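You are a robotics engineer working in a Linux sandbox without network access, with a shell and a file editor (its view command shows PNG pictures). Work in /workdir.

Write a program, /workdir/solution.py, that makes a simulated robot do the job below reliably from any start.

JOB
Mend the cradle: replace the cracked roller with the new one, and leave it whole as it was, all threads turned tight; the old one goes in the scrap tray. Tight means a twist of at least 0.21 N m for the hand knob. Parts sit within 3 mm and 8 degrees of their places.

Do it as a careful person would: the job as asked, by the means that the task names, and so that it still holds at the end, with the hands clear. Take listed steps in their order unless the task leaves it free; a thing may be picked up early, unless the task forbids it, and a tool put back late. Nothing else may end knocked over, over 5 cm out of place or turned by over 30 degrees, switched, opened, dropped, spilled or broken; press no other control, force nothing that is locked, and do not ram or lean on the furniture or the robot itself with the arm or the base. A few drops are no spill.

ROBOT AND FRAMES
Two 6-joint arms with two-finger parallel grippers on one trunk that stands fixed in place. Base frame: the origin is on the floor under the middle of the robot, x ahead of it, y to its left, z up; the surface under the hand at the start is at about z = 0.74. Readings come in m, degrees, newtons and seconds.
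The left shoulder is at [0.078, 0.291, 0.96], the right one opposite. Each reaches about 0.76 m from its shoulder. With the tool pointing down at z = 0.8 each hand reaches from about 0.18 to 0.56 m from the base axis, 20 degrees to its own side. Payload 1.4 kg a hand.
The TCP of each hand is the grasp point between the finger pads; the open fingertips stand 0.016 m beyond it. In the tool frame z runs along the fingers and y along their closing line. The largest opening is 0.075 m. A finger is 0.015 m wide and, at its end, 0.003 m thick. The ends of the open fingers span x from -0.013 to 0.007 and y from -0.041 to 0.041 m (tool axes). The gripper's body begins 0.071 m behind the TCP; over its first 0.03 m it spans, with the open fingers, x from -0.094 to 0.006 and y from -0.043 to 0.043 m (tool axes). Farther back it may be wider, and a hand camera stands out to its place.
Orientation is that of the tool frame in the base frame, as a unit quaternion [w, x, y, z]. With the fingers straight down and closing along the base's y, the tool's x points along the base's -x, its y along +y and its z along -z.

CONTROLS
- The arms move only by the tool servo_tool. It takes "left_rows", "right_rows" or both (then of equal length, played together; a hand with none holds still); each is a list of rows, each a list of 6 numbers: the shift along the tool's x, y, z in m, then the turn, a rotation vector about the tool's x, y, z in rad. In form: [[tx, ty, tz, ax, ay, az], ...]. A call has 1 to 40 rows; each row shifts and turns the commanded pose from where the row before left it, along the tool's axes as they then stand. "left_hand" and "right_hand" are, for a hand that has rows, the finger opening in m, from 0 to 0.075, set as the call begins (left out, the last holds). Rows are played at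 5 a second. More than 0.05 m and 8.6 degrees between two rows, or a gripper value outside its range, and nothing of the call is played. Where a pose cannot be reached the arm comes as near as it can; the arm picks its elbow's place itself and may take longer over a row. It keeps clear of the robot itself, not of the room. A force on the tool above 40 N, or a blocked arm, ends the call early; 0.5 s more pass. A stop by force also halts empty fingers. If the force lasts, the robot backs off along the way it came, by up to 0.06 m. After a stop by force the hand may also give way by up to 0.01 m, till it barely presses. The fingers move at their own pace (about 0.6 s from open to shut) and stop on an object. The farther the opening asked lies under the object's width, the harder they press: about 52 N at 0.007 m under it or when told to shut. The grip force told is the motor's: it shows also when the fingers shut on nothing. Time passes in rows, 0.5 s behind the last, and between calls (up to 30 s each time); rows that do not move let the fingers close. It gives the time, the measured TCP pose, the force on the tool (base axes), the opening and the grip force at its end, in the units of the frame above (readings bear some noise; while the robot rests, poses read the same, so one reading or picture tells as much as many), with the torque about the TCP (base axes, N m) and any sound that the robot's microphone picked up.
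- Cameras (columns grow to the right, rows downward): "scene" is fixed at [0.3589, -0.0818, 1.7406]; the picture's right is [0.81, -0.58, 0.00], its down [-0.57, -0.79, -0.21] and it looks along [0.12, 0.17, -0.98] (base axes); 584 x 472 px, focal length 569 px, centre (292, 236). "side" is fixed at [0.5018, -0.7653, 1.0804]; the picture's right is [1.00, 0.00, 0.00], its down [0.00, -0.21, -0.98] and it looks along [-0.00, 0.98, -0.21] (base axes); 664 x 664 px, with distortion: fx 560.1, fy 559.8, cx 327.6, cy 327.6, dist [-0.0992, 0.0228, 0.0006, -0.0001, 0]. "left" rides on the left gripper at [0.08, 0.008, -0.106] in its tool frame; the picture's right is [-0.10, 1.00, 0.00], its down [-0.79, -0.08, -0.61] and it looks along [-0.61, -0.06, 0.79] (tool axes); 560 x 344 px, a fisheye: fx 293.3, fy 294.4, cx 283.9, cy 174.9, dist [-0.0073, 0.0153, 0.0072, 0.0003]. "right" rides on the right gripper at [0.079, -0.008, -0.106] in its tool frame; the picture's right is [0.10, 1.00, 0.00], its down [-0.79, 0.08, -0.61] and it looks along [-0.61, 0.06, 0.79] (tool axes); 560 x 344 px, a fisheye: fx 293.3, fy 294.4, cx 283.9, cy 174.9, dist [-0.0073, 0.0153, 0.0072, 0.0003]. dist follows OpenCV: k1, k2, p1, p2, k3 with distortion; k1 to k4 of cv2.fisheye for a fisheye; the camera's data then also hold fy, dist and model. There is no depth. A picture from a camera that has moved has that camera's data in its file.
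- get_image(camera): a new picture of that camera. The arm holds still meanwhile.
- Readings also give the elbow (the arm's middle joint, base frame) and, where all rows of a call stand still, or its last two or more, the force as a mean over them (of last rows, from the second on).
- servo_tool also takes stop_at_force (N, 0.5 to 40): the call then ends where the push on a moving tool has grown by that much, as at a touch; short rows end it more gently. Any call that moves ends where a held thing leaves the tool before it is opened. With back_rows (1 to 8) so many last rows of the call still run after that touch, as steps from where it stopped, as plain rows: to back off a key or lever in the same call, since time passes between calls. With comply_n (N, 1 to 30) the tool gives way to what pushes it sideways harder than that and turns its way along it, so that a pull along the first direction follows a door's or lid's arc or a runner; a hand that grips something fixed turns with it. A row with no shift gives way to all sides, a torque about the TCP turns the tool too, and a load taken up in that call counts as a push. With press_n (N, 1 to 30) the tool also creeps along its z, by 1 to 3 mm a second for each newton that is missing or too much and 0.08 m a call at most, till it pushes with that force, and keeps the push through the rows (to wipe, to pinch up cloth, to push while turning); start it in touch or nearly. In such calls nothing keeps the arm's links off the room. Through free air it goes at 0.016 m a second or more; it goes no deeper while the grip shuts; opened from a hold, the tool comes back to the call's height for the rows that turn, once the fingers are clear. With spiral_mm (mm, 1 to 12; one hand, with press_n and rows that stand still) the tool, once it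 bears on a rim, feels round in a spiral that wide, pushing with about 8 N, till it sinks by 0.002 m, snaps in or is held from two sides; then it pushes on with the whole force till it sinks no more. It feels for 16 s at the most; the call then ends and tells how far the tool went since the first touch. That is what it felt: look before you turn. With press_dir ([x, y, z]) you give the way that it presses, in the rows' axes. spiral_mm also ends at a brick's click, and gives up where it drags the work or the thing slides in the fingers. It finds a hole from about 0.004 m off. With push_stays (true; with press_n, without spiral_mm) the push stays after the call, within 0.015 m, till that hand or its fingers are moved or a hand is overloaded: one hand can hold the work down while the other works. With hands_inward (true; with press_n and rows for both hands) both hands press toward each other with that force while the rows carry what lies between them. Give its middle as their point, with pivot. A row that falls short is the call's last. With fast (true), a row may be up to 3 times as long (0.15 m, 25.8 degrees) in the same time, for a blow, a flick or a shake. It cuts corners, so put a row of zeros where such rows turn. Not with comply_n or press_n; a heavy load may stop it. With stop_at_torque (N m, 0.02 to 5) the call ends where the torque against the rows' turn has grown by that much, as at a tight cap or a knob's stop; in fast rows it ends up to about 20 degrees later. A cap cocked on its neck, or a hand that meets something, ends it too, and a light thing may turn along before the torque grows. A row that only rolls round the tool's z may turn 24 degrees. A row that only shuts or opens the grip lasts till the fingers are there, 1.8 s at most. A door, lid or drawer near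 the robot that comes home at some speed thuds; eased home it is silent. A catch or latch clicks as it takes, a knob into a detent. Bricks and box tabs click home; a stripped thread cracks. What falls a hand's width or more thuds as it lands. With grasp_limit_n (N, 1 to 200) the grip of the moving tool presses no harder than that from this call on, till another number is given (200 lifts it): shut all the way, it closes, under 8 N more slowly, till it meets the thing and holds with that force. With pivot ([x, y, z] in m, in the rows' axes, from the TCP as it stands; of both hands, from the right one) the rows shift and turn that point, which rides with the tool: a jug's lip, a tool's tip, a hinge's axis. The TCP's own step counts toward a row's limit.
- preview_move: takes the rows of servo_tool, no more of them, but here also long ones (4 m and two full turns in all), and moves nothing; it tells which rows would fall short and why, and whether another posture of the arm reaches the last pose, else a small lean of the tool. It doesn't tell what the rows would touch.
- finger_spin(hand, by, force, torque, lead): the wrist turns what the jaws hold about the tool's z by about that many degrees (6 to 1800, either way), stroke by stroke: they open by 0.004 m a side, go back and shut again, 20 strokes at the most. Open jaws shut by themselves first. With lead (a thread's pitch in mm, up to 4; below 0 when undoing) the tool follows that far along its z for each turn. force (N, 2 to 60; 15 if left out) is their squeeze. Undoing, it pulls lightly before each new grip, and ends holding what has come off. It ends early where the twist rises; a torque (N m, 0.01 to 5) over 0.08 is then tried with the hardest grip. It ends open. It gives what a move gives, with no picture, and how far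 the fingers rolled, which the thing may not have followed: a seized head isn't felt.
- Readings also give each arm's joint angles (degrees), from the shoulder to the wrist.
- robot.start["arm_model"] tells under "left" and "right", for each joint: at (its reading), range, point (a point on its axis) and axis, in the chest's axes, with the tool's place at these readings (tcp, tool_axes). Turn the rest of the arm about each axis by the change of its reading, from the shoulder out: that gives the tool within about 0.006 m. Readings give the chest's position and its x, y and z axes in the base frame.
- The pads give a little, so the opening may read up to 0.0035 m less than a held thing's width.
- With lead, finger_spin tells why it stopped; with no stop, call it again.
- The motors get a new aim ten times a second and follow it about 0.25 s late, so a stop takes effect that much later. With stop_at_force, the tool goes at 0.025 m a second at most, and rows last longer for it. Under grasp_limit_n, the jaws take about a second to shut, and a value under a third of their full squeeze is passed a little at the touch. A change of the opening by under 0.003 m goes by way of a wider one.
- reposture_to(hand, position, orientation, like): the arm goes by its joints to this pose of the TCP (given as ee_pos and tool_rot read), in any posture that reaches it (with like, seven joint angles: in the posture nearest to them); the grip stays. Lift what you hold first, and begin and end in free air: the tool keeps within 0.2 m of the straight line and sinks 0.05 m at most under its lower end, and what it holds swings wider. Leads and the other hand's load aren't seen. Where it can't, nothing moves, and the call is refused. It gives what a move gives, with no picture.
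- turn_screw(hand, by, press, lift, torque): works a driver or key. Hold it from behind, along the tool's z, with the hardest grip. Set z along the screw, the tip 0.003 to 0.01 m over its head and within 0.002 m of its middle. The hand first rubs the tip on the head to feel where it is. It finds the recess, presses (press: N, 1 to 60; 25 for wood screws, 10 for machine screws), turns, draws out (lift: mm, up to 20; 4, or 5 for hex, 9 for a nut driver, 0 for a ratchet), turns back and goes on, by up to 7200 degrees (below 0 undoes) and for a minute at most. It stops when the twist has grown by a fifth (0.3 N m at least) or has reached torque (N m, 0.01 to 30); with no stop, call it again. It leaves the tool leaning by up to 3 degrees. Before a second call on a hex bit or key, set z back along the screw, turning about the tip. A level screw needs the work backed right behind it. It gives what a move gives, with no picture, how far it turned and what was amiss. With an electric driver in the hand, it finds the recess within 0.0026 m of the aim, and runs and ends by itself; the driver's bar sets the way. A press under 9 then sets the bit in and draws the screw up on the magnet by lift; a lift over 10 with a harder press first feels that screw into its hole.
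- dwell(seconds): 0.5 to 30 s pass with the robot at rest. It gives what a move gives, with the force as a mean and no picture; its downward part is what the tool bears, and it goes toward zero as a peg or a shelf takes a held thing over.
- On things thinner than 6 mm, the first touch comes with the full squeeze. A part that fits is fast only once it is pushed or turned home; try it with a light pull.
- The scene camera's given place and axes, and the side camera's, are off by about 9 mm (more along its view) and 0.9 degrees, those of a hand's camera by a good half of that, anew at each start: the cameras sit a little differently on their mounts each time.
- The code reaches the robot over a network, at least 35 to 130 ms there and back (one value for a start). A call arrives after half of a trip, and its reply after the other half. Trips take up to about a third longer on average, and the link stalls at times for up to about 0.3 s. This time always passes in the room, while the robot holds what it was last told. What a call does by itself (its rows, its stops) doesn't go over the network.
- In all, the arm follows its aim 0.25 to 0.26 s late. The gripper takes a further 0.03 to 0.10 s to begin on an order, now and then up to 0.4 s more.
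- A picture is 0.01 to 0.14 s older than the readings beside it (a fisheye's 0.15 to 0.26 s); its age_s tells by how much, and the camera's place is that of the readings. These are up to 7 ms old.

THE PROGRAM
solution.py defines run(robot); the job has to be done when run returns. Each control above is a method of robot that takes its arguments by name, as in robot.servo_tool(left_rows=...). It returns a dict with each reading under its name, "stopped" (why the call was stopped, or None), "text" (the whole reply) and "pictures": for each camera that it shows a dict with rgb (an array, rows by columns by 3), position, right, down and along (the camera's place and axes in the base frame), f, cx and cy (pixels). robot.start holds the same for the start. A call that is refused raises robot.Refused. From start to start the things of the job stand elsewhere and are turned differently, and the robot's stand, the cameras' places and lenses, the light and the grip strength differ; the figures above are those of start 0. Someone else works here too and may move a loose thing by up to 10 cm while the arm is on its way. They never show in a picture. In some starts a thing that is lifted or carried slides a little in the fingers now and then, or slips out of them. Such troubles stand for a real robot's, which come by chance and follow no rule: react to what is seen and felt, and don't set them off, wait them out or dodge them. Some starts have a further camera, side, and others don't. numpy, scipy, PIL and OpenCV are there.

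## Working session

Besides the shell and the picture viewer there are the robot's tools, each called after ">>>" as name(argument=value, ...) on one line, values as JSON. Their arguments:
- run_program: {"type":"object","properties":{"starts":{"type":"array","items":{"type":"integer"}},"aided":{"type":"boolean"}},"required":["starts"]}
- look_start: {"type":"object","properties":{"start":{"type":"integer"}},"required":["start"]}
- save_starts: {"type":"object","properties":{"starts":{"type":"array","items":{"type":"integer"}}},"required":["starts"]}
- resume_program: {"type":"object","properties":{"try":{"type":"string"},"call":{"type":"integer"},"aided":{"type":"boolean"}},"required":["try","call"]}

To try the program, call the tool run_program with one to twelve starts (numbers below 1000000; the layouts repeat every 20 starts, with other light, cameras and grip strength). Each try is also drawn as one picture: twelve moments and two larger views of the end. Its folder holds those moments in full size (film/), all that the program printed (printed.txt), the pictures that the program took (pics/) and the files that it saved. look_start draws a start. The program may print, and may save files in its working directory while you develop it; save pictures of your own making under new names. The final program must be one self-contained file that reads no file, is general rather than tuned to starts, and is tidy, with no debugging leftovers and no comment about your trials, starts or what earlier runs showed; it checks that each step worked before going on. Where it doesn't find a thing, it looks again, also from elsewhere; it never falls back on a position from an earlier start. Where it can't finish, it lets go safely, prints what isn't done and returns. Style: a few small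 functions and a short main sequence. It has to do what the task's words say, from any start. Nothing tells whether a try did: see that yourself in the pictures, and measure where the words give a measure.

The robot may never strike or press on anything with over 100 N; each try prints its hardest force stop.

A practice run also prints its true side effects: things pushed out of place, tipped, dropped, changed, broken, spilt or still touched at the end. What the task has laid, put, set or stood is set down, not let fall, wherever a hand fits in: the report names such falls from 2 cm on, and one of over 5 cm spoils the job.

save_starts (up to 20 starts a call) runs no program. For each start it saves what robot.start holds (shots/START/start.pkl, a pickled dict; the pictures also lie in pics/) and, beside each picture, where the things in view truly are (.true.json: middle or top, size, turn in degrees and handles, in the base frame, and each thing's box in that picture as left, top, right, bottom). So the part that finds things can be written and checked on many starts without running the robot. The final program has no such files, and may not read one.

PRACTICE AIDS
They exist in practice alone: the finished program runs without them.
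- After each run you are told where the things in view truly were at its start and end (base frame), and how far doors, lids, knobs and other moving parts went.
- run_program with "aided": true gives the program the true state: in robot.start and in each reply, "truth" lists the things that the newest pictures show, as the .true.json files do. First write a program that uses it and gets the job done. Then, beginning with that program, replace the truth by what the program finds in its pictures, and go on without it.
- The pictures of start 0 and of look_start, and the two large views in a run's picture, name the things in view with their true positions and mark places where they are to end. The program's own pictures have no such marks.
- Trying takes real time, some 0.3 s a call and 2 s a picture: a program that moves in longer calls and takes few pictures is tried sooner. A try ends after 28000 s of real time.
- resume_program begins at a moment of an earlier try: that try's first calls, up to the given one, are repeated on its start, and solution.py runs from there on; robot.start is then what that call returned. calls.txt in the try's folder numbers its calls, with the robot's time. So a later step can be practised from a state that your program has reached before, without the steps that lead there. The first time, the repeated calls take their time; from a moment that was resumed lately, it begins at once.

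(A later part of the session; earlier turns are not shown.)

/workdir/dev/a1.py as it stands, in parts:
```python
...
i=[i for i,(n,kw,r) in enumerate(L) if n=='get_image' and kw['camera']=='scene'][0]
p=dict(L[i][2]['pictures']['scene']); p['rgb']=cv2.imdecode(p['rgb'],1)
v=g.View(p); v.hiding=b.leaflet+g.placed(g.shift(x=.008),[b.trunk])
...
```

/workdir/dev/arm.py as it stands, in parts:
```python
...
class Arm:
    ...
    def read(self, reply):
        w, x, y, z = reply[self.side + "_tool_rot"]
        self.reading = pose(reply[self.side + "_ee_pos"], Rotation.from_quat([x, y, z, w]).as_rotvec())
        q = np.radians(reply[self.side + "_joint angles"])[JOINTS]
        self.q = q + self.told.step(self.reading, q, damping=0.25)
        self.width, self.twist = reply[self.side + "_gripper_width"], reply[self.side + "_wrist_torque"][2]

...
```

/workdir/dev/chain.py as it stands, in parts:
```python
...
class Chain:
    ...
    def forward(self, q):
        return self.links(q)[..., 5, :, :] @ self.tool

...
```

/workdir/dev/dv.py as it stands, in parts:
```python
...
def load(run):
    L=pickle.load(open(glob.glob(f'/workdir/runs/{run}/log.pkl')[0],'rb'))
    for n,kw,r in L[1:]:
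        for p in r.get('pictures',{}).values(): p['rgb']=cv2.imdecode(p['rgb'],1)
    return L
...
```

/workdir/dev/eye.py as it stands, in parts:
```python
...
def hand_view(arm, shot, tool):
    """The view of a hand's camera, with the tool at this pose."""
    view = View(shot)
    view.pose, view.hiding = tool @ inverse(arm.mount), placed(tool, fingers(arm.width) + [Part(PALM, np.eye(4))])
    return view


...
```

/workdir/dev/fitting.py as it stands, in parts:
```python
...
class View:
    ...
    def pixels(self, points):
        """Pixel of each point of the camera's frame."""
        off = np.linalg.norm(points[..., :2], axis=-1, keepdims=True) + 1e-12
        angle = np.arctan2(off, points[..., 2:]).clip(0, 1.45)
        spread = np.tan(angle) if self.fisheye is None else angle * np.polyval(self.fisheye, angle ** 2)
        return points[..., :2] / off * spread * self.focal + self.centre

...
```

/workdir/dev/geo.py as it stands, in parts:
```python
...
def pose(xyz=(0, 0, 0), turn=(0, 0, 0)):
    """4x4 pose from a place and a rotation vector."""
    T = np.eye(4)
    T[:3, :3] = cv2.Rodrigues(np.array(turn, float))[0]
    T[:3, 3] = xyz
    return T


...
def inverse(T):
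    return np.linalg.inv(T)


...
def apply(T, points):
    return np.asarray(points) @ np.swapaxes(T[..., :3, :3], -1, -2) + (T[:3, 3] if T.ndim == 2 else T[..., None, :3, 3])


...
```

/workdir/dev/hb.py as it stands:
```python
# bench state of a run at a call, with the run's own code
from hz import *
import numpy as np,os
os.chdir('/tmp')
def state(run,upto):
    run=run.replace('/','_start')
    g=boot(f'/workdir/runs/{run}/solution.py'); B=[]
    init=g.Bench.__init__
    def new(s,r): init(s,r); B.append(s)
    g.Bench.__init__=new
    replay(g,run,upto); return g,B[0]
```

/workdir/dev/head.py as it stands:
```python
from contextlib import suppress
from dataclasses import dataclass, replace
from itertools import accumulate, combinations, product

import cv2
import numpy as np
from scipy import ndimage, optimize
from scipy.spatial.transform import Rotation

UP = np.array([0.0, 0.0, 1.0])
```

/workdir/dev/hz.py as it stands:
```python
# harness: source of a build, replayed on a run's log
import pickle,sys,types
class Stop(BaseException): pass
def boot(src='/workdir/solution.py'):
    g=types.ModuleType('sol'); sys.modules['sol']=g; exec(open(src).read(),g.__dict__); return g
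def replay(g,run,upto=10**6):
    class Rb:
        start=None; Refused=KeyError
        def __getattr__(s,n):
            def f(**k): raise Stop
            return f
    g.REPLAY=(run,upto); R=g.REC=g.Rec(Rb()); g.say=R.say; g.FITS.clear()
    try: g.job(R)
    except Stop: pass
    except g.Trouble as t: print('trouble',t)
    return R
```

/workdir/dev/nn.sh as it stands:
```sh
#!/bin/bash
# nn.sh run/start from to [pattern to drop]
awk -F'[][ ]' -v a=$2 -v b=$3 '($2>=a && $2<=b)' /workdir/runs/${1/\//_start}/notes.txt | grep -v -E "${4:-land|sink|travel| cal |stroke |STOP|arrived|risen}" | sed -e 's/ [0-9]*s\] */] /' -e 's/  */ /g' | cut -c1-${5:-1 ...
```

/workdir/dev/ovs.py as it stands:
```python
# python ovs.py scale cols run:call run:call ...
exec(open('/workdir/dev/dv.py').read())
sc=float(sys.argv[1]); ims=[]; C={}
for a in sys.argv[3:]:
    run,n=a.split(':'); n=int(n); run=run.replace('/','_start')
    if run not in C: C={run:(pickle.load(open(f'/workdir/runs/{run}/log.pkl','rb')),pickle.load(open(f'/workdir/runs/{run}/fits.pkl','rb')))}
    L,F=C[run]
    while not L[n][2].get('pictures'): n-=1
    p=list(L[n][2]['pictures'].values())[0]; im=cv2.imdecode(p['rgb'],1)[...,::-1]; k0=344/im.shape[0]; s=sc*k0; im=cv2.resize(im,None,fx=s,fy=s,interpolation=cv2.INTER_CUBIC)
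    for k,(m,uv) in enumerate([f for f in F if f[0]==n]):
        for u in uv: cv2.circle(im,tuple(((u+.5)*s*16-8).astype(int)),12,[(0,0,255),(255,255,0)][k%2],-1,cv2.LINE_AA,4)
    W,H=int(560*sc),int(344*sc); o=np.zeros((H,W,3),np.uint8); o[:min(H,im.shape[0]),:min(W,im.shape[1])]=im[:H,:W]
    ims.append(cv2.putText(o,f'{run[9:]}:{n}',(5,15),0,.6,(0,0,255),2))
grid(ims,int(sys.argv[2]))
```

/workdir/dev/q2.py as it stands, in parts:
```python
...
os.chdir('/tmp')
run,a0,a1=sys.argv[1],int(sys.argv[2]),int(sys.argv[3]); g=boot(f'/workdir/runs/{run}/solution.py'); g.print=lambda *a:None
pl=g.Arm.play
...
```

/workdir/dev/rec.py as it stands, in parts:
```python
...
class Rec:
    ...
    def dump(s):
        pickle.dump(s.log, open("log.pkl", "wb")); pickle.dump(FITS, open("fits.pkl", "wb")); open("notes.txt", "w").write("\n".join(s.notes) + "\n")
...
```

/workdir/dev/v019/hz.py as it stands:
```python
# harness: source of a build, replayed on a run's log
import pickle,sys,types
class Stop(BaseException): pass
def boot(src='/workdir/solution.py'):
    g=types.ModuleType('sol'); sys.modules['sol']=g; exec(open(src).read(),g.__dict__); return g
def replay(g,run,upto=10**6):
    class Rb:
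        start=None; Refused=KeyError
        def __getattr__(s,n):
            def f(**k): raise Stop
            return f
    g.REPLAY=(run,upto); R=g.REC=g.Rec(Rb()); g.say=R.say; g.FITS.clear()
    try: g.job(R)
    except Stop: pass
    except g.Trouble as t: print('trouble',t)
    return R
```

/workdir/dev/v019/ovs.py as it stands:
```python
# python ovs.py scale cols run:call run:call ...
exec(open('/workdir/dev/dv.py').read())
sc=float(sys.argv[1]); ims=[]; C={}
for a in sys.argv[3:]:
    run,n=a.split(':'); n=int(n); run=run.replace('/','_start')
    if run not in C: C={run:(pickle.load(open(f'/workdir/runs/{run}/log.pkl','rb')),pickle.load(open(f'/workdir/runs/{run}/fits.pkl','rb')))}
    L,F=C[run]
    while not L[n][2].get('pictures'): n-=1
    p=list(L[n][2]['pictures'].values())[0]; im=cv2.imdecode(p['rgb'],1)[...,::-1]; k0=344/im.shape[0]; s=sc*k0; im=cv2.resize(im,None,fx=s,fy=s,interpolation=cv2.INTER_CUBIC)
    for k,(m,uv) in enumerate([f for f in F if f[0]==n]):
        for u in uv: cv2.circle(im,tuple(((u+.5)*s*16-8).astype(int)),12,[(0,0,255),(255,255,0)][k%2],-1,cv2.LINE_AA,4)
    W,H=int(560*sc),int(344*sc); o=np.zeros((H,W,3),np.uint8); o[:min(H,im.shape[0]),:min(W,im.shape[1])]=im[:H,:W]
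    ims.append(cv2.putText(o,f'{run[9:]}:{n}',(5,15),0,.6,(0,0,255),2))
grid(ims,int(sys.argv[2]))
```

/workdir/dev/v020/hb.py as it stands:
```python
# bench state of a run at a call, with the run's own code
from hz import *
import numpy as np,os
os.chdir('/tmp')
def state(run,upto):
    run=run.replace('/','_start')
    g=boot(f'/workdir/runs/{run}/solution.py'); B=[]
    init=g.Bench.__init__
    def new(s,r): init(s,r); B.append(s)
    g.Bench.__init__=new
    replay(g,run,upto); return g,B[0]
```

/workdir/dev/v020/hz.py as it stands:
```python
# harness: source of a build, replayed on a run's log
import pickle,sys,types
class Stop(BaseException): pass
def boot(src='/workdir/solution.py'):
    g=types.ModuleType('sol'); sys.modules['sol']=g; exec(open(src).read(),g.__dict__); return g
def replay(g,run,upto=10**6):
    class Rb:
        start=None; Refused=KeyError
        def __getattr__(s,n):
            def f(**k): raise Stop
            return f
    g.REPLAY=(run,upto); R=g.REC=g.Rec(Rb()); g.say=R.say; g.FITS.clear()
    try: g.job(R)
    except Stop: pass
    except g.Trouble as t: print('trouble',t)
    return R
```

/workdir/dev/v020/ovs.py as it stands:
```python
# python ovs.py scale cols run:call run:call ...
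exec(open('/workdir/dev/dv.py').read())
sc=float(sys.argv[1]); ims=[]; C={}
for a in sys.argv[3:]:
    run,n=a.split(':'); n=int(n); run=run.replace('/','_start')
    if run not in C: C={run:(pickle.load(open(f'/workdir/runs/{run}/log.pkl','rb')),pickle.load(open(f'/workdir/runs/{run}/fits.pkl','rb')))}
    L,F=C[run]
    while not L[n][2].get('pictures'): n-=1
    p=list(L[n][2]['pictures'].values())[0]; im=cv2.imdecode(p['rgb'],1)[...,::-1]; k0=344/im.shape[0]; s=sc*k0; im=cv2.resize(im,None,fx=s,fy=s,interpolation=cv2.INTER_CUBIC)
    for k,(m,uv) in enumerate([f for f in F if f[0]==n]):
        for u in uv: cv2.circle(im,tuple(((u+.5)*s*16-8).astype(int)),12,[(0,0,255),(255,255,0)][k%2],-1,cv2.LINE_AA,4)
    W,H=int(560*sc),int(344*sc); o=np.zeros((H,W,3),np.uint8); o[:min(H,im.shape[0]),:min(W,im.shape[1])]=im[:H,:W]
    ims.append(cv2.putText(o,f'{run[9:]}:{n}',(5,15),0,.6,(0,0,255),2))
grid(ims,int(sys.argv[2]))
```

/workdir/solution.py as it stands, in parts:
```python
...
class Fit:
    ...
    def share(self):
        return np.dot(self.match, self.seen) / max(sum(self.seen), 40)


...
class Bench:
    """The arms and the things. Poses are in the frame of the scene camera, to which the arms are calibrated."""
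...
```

View /workdir/runs/021_start5/film.png

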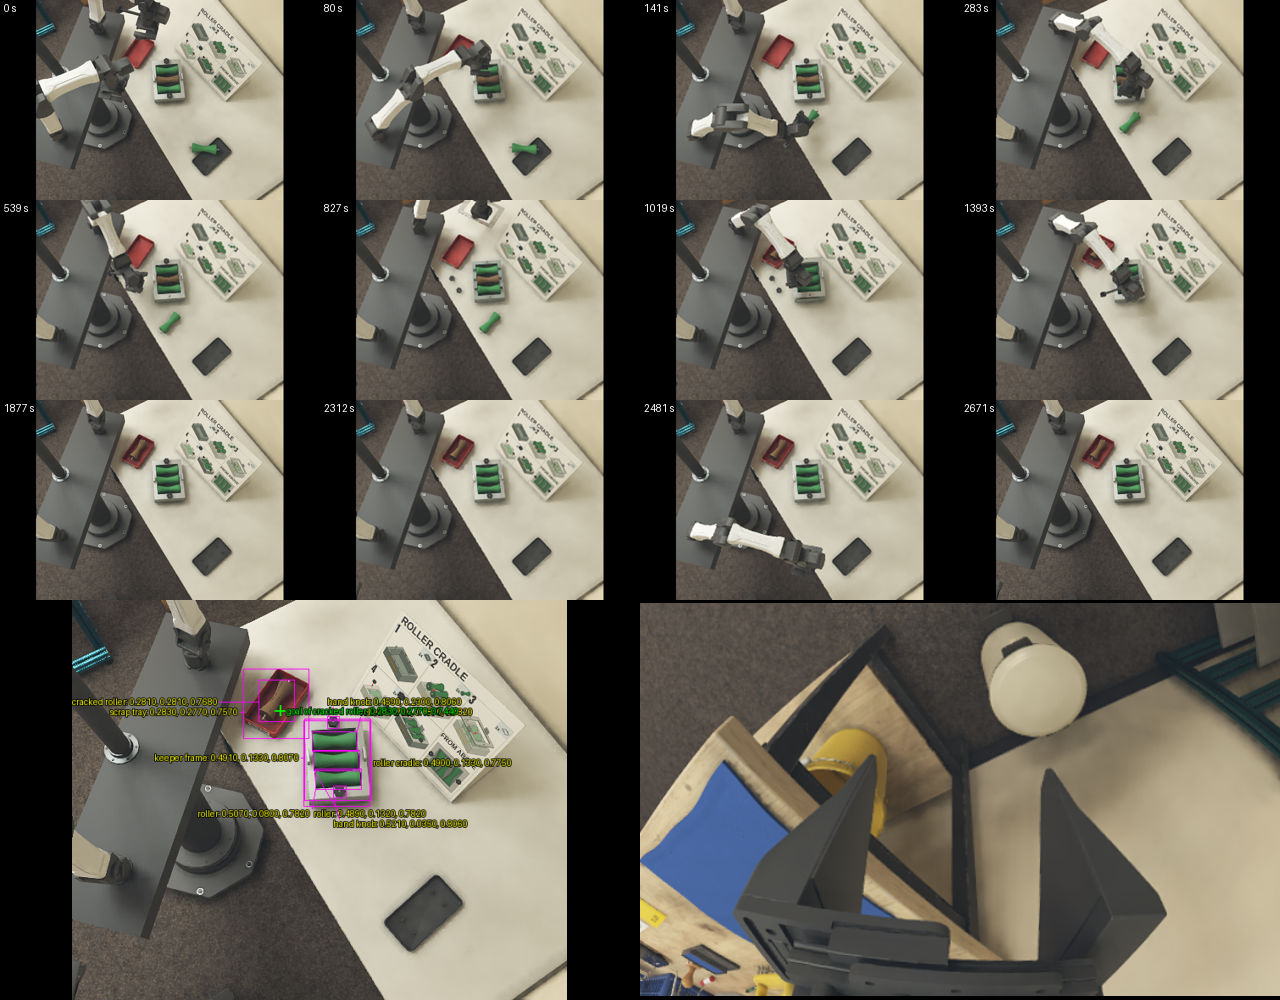

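```bash
cd /workdir/dev; cat > a2.py <<'E'
from hz import *
import numpy as np,os,sys
os.chdir('/tmp')
for run in sys.argv[1:]:
    run=run.replace('/','_start')
    g=boot(f'/workdir/runs/{run}/solution.py'); cur=[None]
    look=g.Bench.look
    def new(s,arm,thing=None,span=15): cur[0]=(s,thing); return look(s,arm,thing,span)
    g.Bench.look=new
    def shot(view,found):
        if not cur[0] or sys._getframe(1).f_code.co_name!='look': return
        b,t=cur[0]
        if t is None or t.holder is not b.cradle: return
        ids=[i for i,p in enumerate(found.parts) if p.paint and np.linalg.norm((p.at-t.at@t.parts[0].at)[:3,3])<.004]
        print(run[4:],g.REC.n,t.name[-5:],'%.2f'%found.share(),[(round(float(found.match[i]),2),found.seen[i]) for i in ids],flush=True)
    g.shot=shot
    replay(g,run)
E
(python a2.py 021/8 021/10 021/16 > /tmp/a2a.txt 2>&1 &) ; (python a2.py 021/13 021/9 021/19 > /tmp/a2b.txt 2>&1 &) ; sleep 200; cat /tmp/a2a.txt /tmp/a2b.txt | cut -c1-90
```

```text
start8 48  knob 1.00 [(1.0, 65), (0.0, 0)]
start8 54  knob 0.85 [(0.89, 65), (1.0, 2)]
start8 255  knob 0.79 [(0.49, 72), (0.0, 0)]
start8 261  knob 0.72 [(0.58, 72), (0.0, 0)]
start8 409 frame 0.85 [(0.99, 84)]
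start8 413 frame 0.81 [(0.99, 72)]
start8 443 oller 0.90 [(0.77, 87)]
start8 447 oller 0.89 [(0.65, 81)]
start8 716  knob 0.65 [(0.03, 67), (0.0, 0)]
start8 719  knob 0.65 [(0.02, 65), (0.0, 0)]
Trouble: the fingers are not on the hand knob
start8 738  knob 0.62 [(0.06, 70), (0.0, 0)]
start8 741  knob 0.65 [(0.04, 68), (0.0, 0)]
Trouble: the fingers are not on the hand knob
start8 760  knob 0.62 [(0.06, 72), (0.0, 0)]
start8 764  knob 0.67 [(0.06, 66), (0.0, 0)]
Trouble: the fingers are not on the hand knob
start8 784  knob 0.62 [(0.06, 72), (0.0, 0)]
start8 788  knob 0.65 [(0.03, 66), (0.0, 0)]
Trouble: the fingers are not on the hand knob
start8 806  knob 0.62 [(0.07, 70), (0.0, 0)]
start8 810  knob 0.64 [(0.0, 66), (0.0, 0)]
Trouble: the fingers are not on the hand knob
Not done: tighten the first knob; tighten the second knob; look the work over
start10 45  knob 0.83 [(0.97, 72), (0.0, 0)]
start10 48  knob 0.78 [(0.99, 72), (0.0, 0)]
start10 194  knob 0.96 [(0.97, 68), (0.0, 0)]
start10 197  knob 0.94 [(0.96, 67), (0.0, 0)]
start10 340 frame 0.91 [(1.0, 93)]
start10 344 frame 0.89 [(1.0, 84)]
start10 370 oller 0.90 [(0.71, 79)]
start10 373 oller 0.89 [(0.72, 75)]
Traceback (most recent call last):
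  File "/workdir/dev/a2.py", line 17, in <module>
    replay(g,run)
    ~~~~~~^^^^^^^
  File "/workdir/dev/hz.py", line 13, in replay
    try: g.job(R)
         ~~~~~^^^
  File "<string>", line 1597, in job
  File "<string>", line 1557, in attempt
  File "<string>", line 1519, in put_back
  File "<string>", line 1337, in insert
  File "<string>", line 1329, in hover
  File "<string>", line 247, in land
  File "<string>", line 218, in follow
  File "<string>", line 187, in play
  File "<string>", line 1621, in call
AssertionError: replay differs at 462: dwell servo_tool
start13 50  knob 0.79 [(0.83, 72), (1.0, 7)]
start13 53  knob 0.84 [(0.83, 72), (1.0, 4)]
start13 389  knob 0.80 [(0.57, 68), (0.0, 0)]
start13 392  knob 0.68 [(0.71, 69), (0.0, 0)]
start13 532 frame 0.82 [(0.98, 94)]
start13 536 frame 0.72 [(0.98, 83)]
start13 566 oller 0.88 [(0.68, 77)]
start13 569 oller 0.85 [(0.55, 78)]
Traceback (most recent call last):
  File "/workdir/dev/a2.py", line 17, in <module>
    replay(g,run)
    ~~~~~~^^^^^^^
  File "/workdir/dev/hz.py", line 13, in replay
    try: g.job(R)
         ~~~~~^^^
  File "<string>", line 1597, in job
  File "<string>", line 1557, in attempt
  File "<string>", line 1519, in put_back
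  File "<string>", line 1340, in insert
  File "/workdir/dev/a2.py", line 8, in new
    def new(s,arm,thing=None,span=15): cur[0]=(s,thing); return look(s,arm,thing,span)
                                                                ~~~~^^^^^^^^^^^^^^^^^^
  File "<string>", line 981, in look
  File "<string>", line 811, in hand_picture
  File "<string>", line 200, in still
  File "<string>", line 1621, in call
AssertionError: replay differs at 663: servo_tool dwell
```

```bash
cd /workdir/dev; pkill -f a2.py; grep -n "TROUBLE\|find hand\|look hand" ../runs/020_start3/notes.txt | cut -c1-140 | sed -n 1,40p
```

```text
176:[357 712s]    look hand knob 0.99 70 [ 1.84  0.21 -0.48  0.    0.   -0.  ]
223:[477 925s]    look hand knob 0.90 68 [ 1.26  1.85 -0.51  0.   -0.   -0.  ]
286:[554 1060s] TROUBLE the left arm stopped in row 10 (left hand): the held thing left the tool; the commanded pose is now the measured one
294:[559 1070s]    find hand knob 0.03 1.86 z 0 | truth-me [-4.  9.] yaw 80 foot 0.740 tilt 0
295:[559 1070s]    find hand knob 0.03 1.25 z 0 | truth-me [-3.  7.] yaw 23 foot 0.740 tilt 0
336:[602 1147s] TROUBLE the keeper frame is not where it was
343:[605 1154s]    find hand knob 0.03 1.86 z 0 | truth-me [-4.  9.] yaw -10 foot 0.740 tilt 0
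344:[605 1154s]    find hand knob 0.03 1.27 z 0 | truth-me [-2.  7.] yaw -67 foot 0.740 tilt 0
389:[652 1241s]    look hand knob 1.00 71 [-2.67 -2.15 -0.7  -0.   -0.   -0.  ]
391:[655 1244s]    look hand knob 0.99 67 [ 0.57 -0.86 -0.62  0.    0.    0.  ]
484:[808 1442s]    look hand knob 0.99 68 [-2.92  3.06 -1.16  0.   -0.   -0.  ]
487:[812 1448s]    look hand knob 0.93 72 [ 1.04 -0.08 -0.24 -0.    0.    0.  ]
602:[1011 1741s] TROUBLE a hand knob does not go onto its stud
614:[1037 1775s]    look hand knob 0.96 72 [-3.03  9.69 -1.12 -0.   -0.    0.  ]
619:[1039 1783s]    find hand knob 0.03 1.85 z 0 | truth-me [-4.  8.] yaw 76 foot 0.740 tilt 0
625:[1044 1796s]    look hand knob 0.96 72 [-2.33  4.11 -1.23 -0.   -0.   -0.  ]
627:[1049 1802s]    look hand knob 0.88 75 [ 0.1  -1.48 -1.05  0.    0.    0.  ]
637:[1057 1816s] TROUBLE the left arm stopped in row 13 (left hand): the held thing left the tool; the commanded pose is now the measured on
643:[1062 1827s]    find hand knob 0.03 1.15 z 57 | truth-me [-176.   32.] yaw 22 foot 0.805 tilt 0
649:[1066 1839s]    look hand knob 0.46 71 [ 40.82 -34.29   1.03   0.     0.    -0.  ]
651:[1070 1845s]    look hand knob 0.52 67 [ 1.51 -3.89  0.12  0.   -0.    0.  ]
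655:[1073 1852s] TROUBLE the fingers are not on the hand knob
661:[1078 1864s]    find hand knob 0.03 0.58 z 0 | truth-me [-218.   95.] yaw -68 foot 0.805 tilt 0
662:[1078 1864s]    find hand knob 0.4 1.87 z 0 | truth-me [-4.  8.] yaw -62 foot 0.740 tilt 180
668:[1081 1875s]    look hand knob 0.62 72 [-8.27  8.77 -0.62 -0.    0.    0.  ]
670:[1087 1882s]    look hand knob 0.59 64 [-0.91  3.85 -0.32 -0.   -0.    0.  ]
673:[1089 1886s] TROUBLE the fingers are not on the hand knob
679:[1094 1897s]    find hand knob 0.03 1.30 z 0 
685:[1097 1907s]    look hand knob 0.60 70 [-6.98 10.87 -0.77  0.    0.    0.  ]
687:[1100 1911s]    look hand knob 0.67 69 [-0.93  0.74 -0.61 -0.   -0.    0.  ]
807:[1302 2213s] TROUBLE a hand knob does not go onto its stud
817:[1330 2247s]    look hand knob 0.91 65 [ 0.96  1.23 -0.9  -0.   -0.   -0.  ]
```

```bash
cd /workdir/dev; python ovs.py 1.25 2 020/3:625 020/3:668 020/3:627 020/3:670; ./nn.sh 020/3 627 640 'zzz' 130
```

```text
[627] hand keeper frame 0.90 291 [ 0.01 0.01 0.18 0.04 0. -0.03]
[627] look cradle 0.97 343 [ 0. -0.56 -1.19 0.01 -0.06 0.13]
[628] land [-0.77 0.83 -0.12 -0. -0.04 -0.08] q3 61
[630] hand keeper frame 0.88 292 [ 0.04 0.08 -0.06 -0.02 -0.08 -0.05]
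[630] look cradle 0.95 349 [ 0.18 -0.04 -0.57 -0.07 0.02 -0.01]
[631] land [ 0.93 -1.08 5.39 -0.27 -0.42 -0.06] q3 60
[632] land [-1.39 1.32 -2.6 -0.04 0.09 0.03] q3 62
[633] land [-0.64 1.05 -0.2 0.04 0.14 0.02] q3 61
[634] land [ 0.95 -0.76 1.76 0.08 -0.35 -0.02] q3 60
[635] land [1.48 1.52 0.97 0.01 0.01 0.09] q3 60
[636] land [-2.06 -0.05 -1.15 0.18 0.58 -0.13] q3 60
[636] above [-2.55 0.07 23.67 0.18 0.58 -0.13] true [ 3. 0.4 24. ] yaw 0 tilt 1
```

View /workdir/v/a.png

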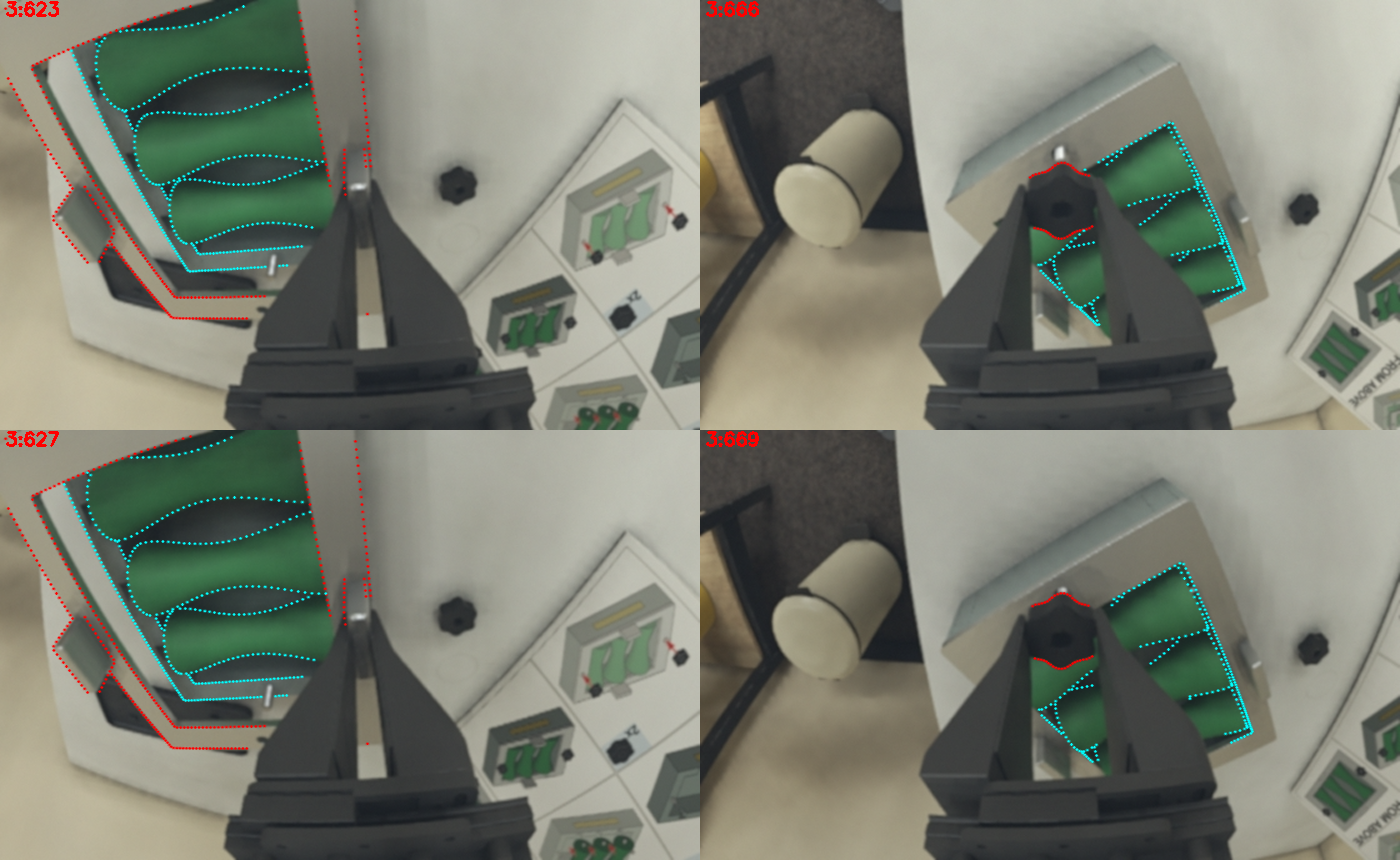

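```bash
cd /workdir/dev; python ovs.py 1.25 2 020/3:1049 020/3:1081 020/3:1087 020/3:1100; ./nn.sh 020/3 1049 1058 'zzz' 130
```

```text
[1049] look hand knob 0.88 75 [ 0.1 -1.48 -1.05 0. 0. 0. ]
[1050] land [ 1.4 0.41 1.24 -0.13 -0.54 0. ] q3 84
[1051] width 0.0295 | truth-me [-0. 6.] yaw 75 foot 0.740 tilt 0
[1052] risen [-3.81 0.51 -5.31 0.06 0.84 0.02]
[1053] land [-1.52 2.29 -2.52 -0.11 0.26 0.18] q3 83
[1055] hand hand knob 0.87 53 [ 0.2 -0.07 1.51 -0.06 0.18 0.05]
[1055] lifted | truth-me [-2. 6.] yaw 75 foot 0.772 tilt 0
[1055] travel left [874.7 0. 30. ] [592.24 34.35 859.83]
[1056] STOP stopped in row 13 (left hand): the held thing left the tool; the commanded pose is now the measured one
[1057] short [ 3.66 2.73 -1.02 -4.31 7.07 11.23]
[1057] TROUBLE the left arm stopped in row 13 (left hand): the held thing left the tool; the commanded pose is now the measured on
[1057] STEP start_thread
```

View /workdir/v/a.png

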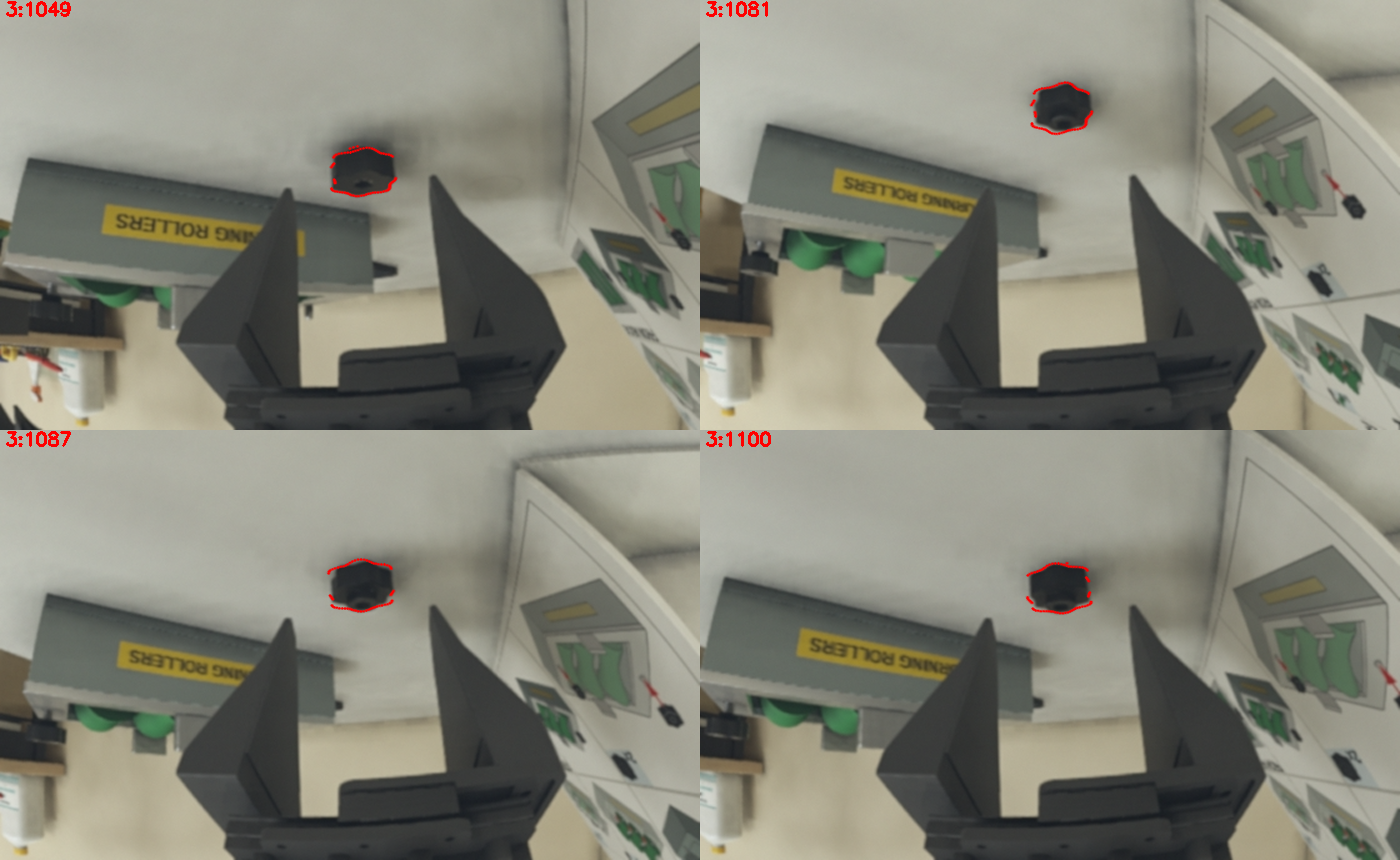

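```bash
cd /workdir/runs; grep -H "find hand knob" 0{16,19,20,21}_*/notes.txt | sed -e 's/\/notes.txt:/ /' -e 's/_start/\//' -e 's/ [0-9]*s\] */]/' -e 's/find hand knob//' -e 's/yaw.*tilt/t/' | awk '$4<1.6' | cut -c1-80 | head -40; grep -H "find hand knob" 0{16,19,20,21}_*/notes.txt | wc -l; cat ../dev/build.sh; cat ../dev/ev.py; cat ../dev/ex13.py | head -40
```

```text
016/1 [338] 0.03 0.85 0.96 72 | truth-me [17. 12.] t 0
016/1 [338] 0.03 0.90 1.00 72 | truth-me [20. 12.] t 0
016/1 [597] 0.03 0.83 0.93 72 | truth-me [17. 13.] t 0
016/11 [391] 0.03 0.87 1.00 72 | truth-me [ 3. -6.] t 0
016/11 [391] 0.03 0.81 1.00 72 | truth-me [ 4. -5.] t 0
016/11 [441] 0.03 0.84 1.00 72 | truth-me [ 3. -6.] t 0
016/11 [441] 0.03 0.85 1.00 72 | truth-me [ 4. -5.] t 0
016/11 [491] 0.03 0.87 1.00 72 | truth-me [ 2. -6.] t 0
016/11 [491] 0.03 0.82 1.00 71 | truth-me [ 4. -5.] t 0
016/11 [541] 0.03 0.84 1.00 72 | truth-me [ 3. -6.] t 0
016/11 [541] 0.03 0.85 1.00 72 | truth-me [ 4. -5.] t 0
016/12 [439] 0.03 0.89 1.00 72 | truth-me [-5.  5.] t 0
016/12 [439] 0.03 0.93 1.00 72 | truth-me [-5.  4.] t 0
016/3 [478] 0.03 0.88 1.00 72 | truth-me [-4.  8.] t 0
016/3 [478] 0.03 0.30 1.00 72 | truth-me [-2.  7.] t 0
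016/7 [235] 0.03 0.87 0.96 72 | truth-me [8. 1.] t 0
016/7 [235] 0.03 0.80 0.89 72 | truth-me [9. 5.] t 0
016/9 [386] 0.03 0.81 0.92 72 | truth-me [ 2. 23.] t 0
016/9 [386] 0.03 0.43 0.96 72 | truth-me [ 5. 22.] t 0
016/9 [387] 0.03 0.83 0.99 72 | truth-me [ 3. 22.] t 0
016/9 [387] 0.03 0.41 0.92 72 | truth-me [ 5. 22.] t 0
016/9 [388] 0.03 0.79 0.92 72 | truth-me [ 2. 23.] t 0
016/9 [388] 0.03 0.43 0.97 72 | truth-me [ 5. 22.] t 0
016/9 [389] 0.03 0.86 0.99 72 | truth-me [ 3. 22.] t 0
016/9 [389] 0.03 0.40 0.93 72 | truth-me [ 5. 22.] t 0
019/13 [276] 0.03 0.88 1.00 72 | truth-me [-14.   6.] t 0
020/0 [534] 0.03 1.43 z 0 | truth-me [-7. 13.] t 0
020/3 [559] 0.03 1.25 z 0 | truth-me [-3.  7.] t 0
020/3 [605] 0.03 1.27 z 0 | truth-me [-2.  7.] t 0
020/3 [1062] 0.03 1.15 z 57 | truth-me [-176.   32.] t 0
020/3 [1078] 0.03 0.58 z 0 | truth-me [-218.   95.] t 0
020/3 [1094] 0.03 1.30 z 0 
020/6 [334] 0.03 1.48 z -0 | truth-me [-14.  -5.] t 0
020/8 [517] 0.03 0.00
020/9 [499] 0.03 1.33 z 0 | truth-me [ 5. 22.] t 0
020/9 [547] 0.03 1.12 z 0 | truth-me [ 2. 22.] t 0
020/9 [553] 0.03 1.15 z 0 | truth-me [-5. 22.] t 0
020/9 [559] 0.03 1.09 z 0 | truth-me [ 3. 22.] t 0
020/9 [565] 0.03 1.20 z 0 | truth-me [-5. 22.] t 0
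021/3 [646] 0.03 1.19 z 0 | truth-me [-3.  7.] t 0
91
#!/bin/bash
cd /workdir/dev; cat $(for f in "$@"; do echo $f.py; done) > ../solution.py; python -c "import ast;ast.parse(open('../solution.py').read())"
python lint.py
# python ev.py <run number>: outcome of aided runs from the last truth
import pickle,sys,glob,re,numpy as np
np.set_printoptions(precision=0,suppress=True,linewidth=200)
for d in sorted(glob.glob(f'/workdir/runs/{sys.argv[1]}_start*'),key=lambda d:int(d.split('start')[1])):
    try: N=open(d+'/notes.txt').read().split('\n')
    except: print(d,'no notes'); continue
    tr=[re.sub(r' \d+s\] TROUBLE','',x)[:75] for x in N if 'TROUBLE' in x]
    print(d.split('start')[1],N[-2].split(']')[0],open(d+'/printed.txt').read().strip().split('\n')[-1][:70],'| sweeps',sum('swept' in x for x in N),'sets',sum('turned' in x for x in N),'spirals',sum(' spiral' in x and 'STOP' not in x for x in N),'hovers',sum('above' in x for x in N))
    for t in tr[:int(sys.argv[2]) if len(sys.argv)>2 else 4]: print('      ',t)

def job(robot):
    bench = Bench(robot)
    attempt(bench, get_ready)
    knob = max(bench.knobs, key=lambda k: plan_strokes(bench, k).tilt)
    attempt(bench, unscrew, knob)
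    strokes = plan_strokes(bench, knob); arm = strokes.arm
    for block in range(5):
        grasps = knob_grasps(range(0, 360, 15), [strokes.tilt])
        take(bench, arm, knob, grasps[best_of(strain(bench, arm, knob.pose @ grasps, knob.opening), "reach the hand knob")])
        towards = np.clip(arm.true.azimuth(bench.seat(knob)), strokes.low, strokes.high)
        turn = yawed(towards + 90 - heading((bench.seat(knob) @ inverse(knob.at))[:, 1]))
        out = yawed(arm.true.azimuth(bench.seat(knob)))[:3, :3]
        over = lambda h, short=0: shift(*out[:, 0] * -short + h * UP) @ bench.seat(knob) @ turn @ inverse(knob.at)
        def state():
            miss = knob.pose[:3, 3] - bench.seat(knob)[:3, 3]; ray = unit(knob.pose[:3, 3] - (arm.pose @ inverse(arm.mount))[:3, 3])
            perp = np.linalg.norm(np.cross(miss - 0.007 * UP, ray))
            t = in_cradle(bench, knob); p = np.array([float(x) for x in t[1:t.index("]")].split()])
            true = out.T @ bench.cradle.at[:3, :3] @ p
            return miss, ray, perp, "est %s perp %.1f true %s %s" % ((out.T @ miss * 1000).round(1), perp * 1000, true.round(1), t[t.index("tilt"):])
        def check(tag):
            bench.look(arm, bench.cradle); miss, ray, perp, text = state()
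            ok = perp < 0.002 and abs(miss[2] - 0.007) < 0.004
            say("   R", tag, "IN" if ok else "out", text)
            if not ok and abs(miss[2] - 0.013) < 0.0045:
                knob.at = inverse(arm.pose) @ shift(*ray * np.clip((0.013 - miss[2]) / ray[2], -0.007, 0.007)) @ knob.pose
            return ok
        travel(bench, arm, over(0.041)); bench.look(arm, bench.cradle, span=30)
        arm.land(over(0.029), within=0.003, lever=0.01)
        for k in range(4):
            v = (k + block) % 4; short = (0.002, 0.004, 0, 0)[v]
            for height, within in ((0.021, 0.002), (0.018, 0.001)):
                bench.look(arm, bench.cradle); arm.land(over(height, short), within, 0.01, tries=6)
            say("   R", k, v, "tilt", strokes.tilt, "off-az %.0f" % (towards - arm.true.azimuth(bench.seat(knob))), "above", state()[3])
            arm.settle(0.023)
            if not check(f"{k} {v} settle"):
                if v < 2: arm.sweep(0.004 - out[:, 0] @ state()[0]); arm.settle(0.006)
                else: arm.feel_for_hole((4, 7)[v - 2])
                check(f"{k} {v} second")
            arm.rise(0.026 - state()[0][2], 0.004)
```

```bash
cd /workdir/dev; mkdir -p v021 && cp head.py geo.py chain.py arm.py shapes.py fitting.py things.py top.py eye.py bench.py plans.py moves.py knobs.py job.py rec.py v021/; cat > a3.py <<'E'
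from hb import *
import cv2,sys,time
run=sys.argv[1].replace('/','_start')
g=boot(f'/workdir/runs/{run}/solution.py'); V=[]
look=g.Bench.look; cur=[None]
def new(s,arm,thing=None,span=15): cur[0]=(s,thing); return look(s,arm,thing,span)
g.Bench.look=new
def shot(view,found):
    if not cur[0] or sys._getframe(1).f_code.co_name!='look': return
    b,t=cur[0]
    if t in b.knobs and t.holder is None:
        V.append((g.REC.n,view.rgb.copy(),view.pose.copy(),view.focal,view.centre,view.fisheye,found.pose))
g.shot=shot
try: replay(g,run)
except AssertionError as e: print(e)
pickle.dump(V,open(f'/tmp/kv_{run}.pkl','wb')); print(run,[v[0] for v in V])
E
(python a3.py 020/3 > /tmp/a3a.txt 2>&1 &) ; python a3.py 021/6 | tail -2; sleep 20; cat /tmp/a3a.txt | tail -2
```

```text
replay differs at 339: dwell servo_tool
021_start6 [334]
```

```bash
cd /workdir/dev; cat /tmp/a3a.txt | tail -2; cat >> hz.py <<'E'
def lenient(g):
    """replay that rides over small divergences"""
    ga=g.Rec.__getattr__
    def get(s,name):
        call=ga(s,name)
        def f(**kw):
            if s.n+1<len(s.old) and s.old[s.n+1][0]!=name:
                if name=='servo_tool' or name=='reposture_to': return s.last
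                while s.n+1<len(s.old) and s.old[s.n+1][0]!=name: ga(s,s.old[s.n+1][0])()
            return call(**kw)
        return f
    g.Rec.__getattr__=get
E
sed -i 's/^look=g.Bench.look/lenient(g); look=g.Bench.look/' a3.py; pkill -f a3.py; (python a3.py 020/3 > /tmp/a3a.txt 2>&1 &) ; python a3.py 021/6 | tail -2; python a3.py 021/10 | tail -2; cat /tmp/a3a.txt | tail -2
```

```text
replay differs at 773: servo_tool dwell
020_start3 [357, 477, 652, 655]
Not done: lift the frame off; lay the cracked roller in the scrap tray; put the new roller in; put the frame back; set the second knob on; set the first knob on; tighten the first knob; tighten the second knob; look the work over
021_start6 [334]
The cradle is mended.
021_start10 [191, 337, 496, 501, 539, 542]
Not done: set the second knob on; set the first knob on; tighten the first knob; tighten the second knob; look the work over
020_start3 [357, 477, 652, 655]
```

```bash
cd /workdir/dev; cat > a4.py <<'E'
# collect views of loose knobs: (run, call, picture, camera pose, knob place, truth tilt)
from hb import *
import cv2,sys,re
out=[]
for run in sys.argv[2:]:
    R=run.replace('/','_start'); N=open(f'/workdir/runs/{R}/notes.txt').read().split('\n')
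    first=[int(x[1:].split()[0]) for x in N if 'STEP lay_out' in x or 'STEP draw_tray' in x][0]
    try: g,b=state(run,first)
    except AssertionError as e: print(run,e); continue
    L=pickle.load(open(f'/workdir/runs/{R}/log.pkl','rb')); F=pickle.load(open(f'/workdir/runs/{R}/fits.pkl','rb'))
    for n in [int(x[1:].split()[0]) for x in N if 'look hand knob' in x]:
        side,p=list(L[n][2]['pictures'].items())[0]; p=dict(p); p['rgb']=cv2.imdecode(p['rgb'],1)
        arm=[a for a in b.arms if a.side==side][0]; arm.read(L[n-1][2]); v=g.hand_view(arm,p,arm.true.forward(arm.q))
        uv=[f[1] for f in F if f[0]==n][-1].mean(0)
        P=g.GRID+.75*g.UP; d=np.linalg.norm(v.pixels(g.apply(g.inverse(v.pose),P))-uv,axis=2); P=P[np.unravel_index(d.argmin(),d.shape)]
        T=[t for t in L[n][2].get('truth',[]) if t['name']=='hand knob']; t=min(T,key=lambda t:np.linalg.norm(np.array(t['centre'])-P)) if T else None
        out.append((run,n,p,v.pose,arm.true.forward(arm.q),arm.width,P,t and t['tilt']))
    print(run,len(out),flush=True)
pickle.dump(out,open(sys.argv[1],'wb'))
E
(python a4.py /tmp/kv1.pkl 020/3 021/6 021/3 021/8 021/9 > /tmp/a4a.txt 2>&1 &); python a4.py /tmp/kv2.pkl 021/10 021/13 021/15 021/16 021/19 | tail -5; sleep 15; cat /tmp/a4a.txt
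```

```text
021/10 6
021/13 12
021/15 18
021/16 24
021/19 30
020/3 16
021/6 21
021/3 27
021/8 33
021/9 39
```

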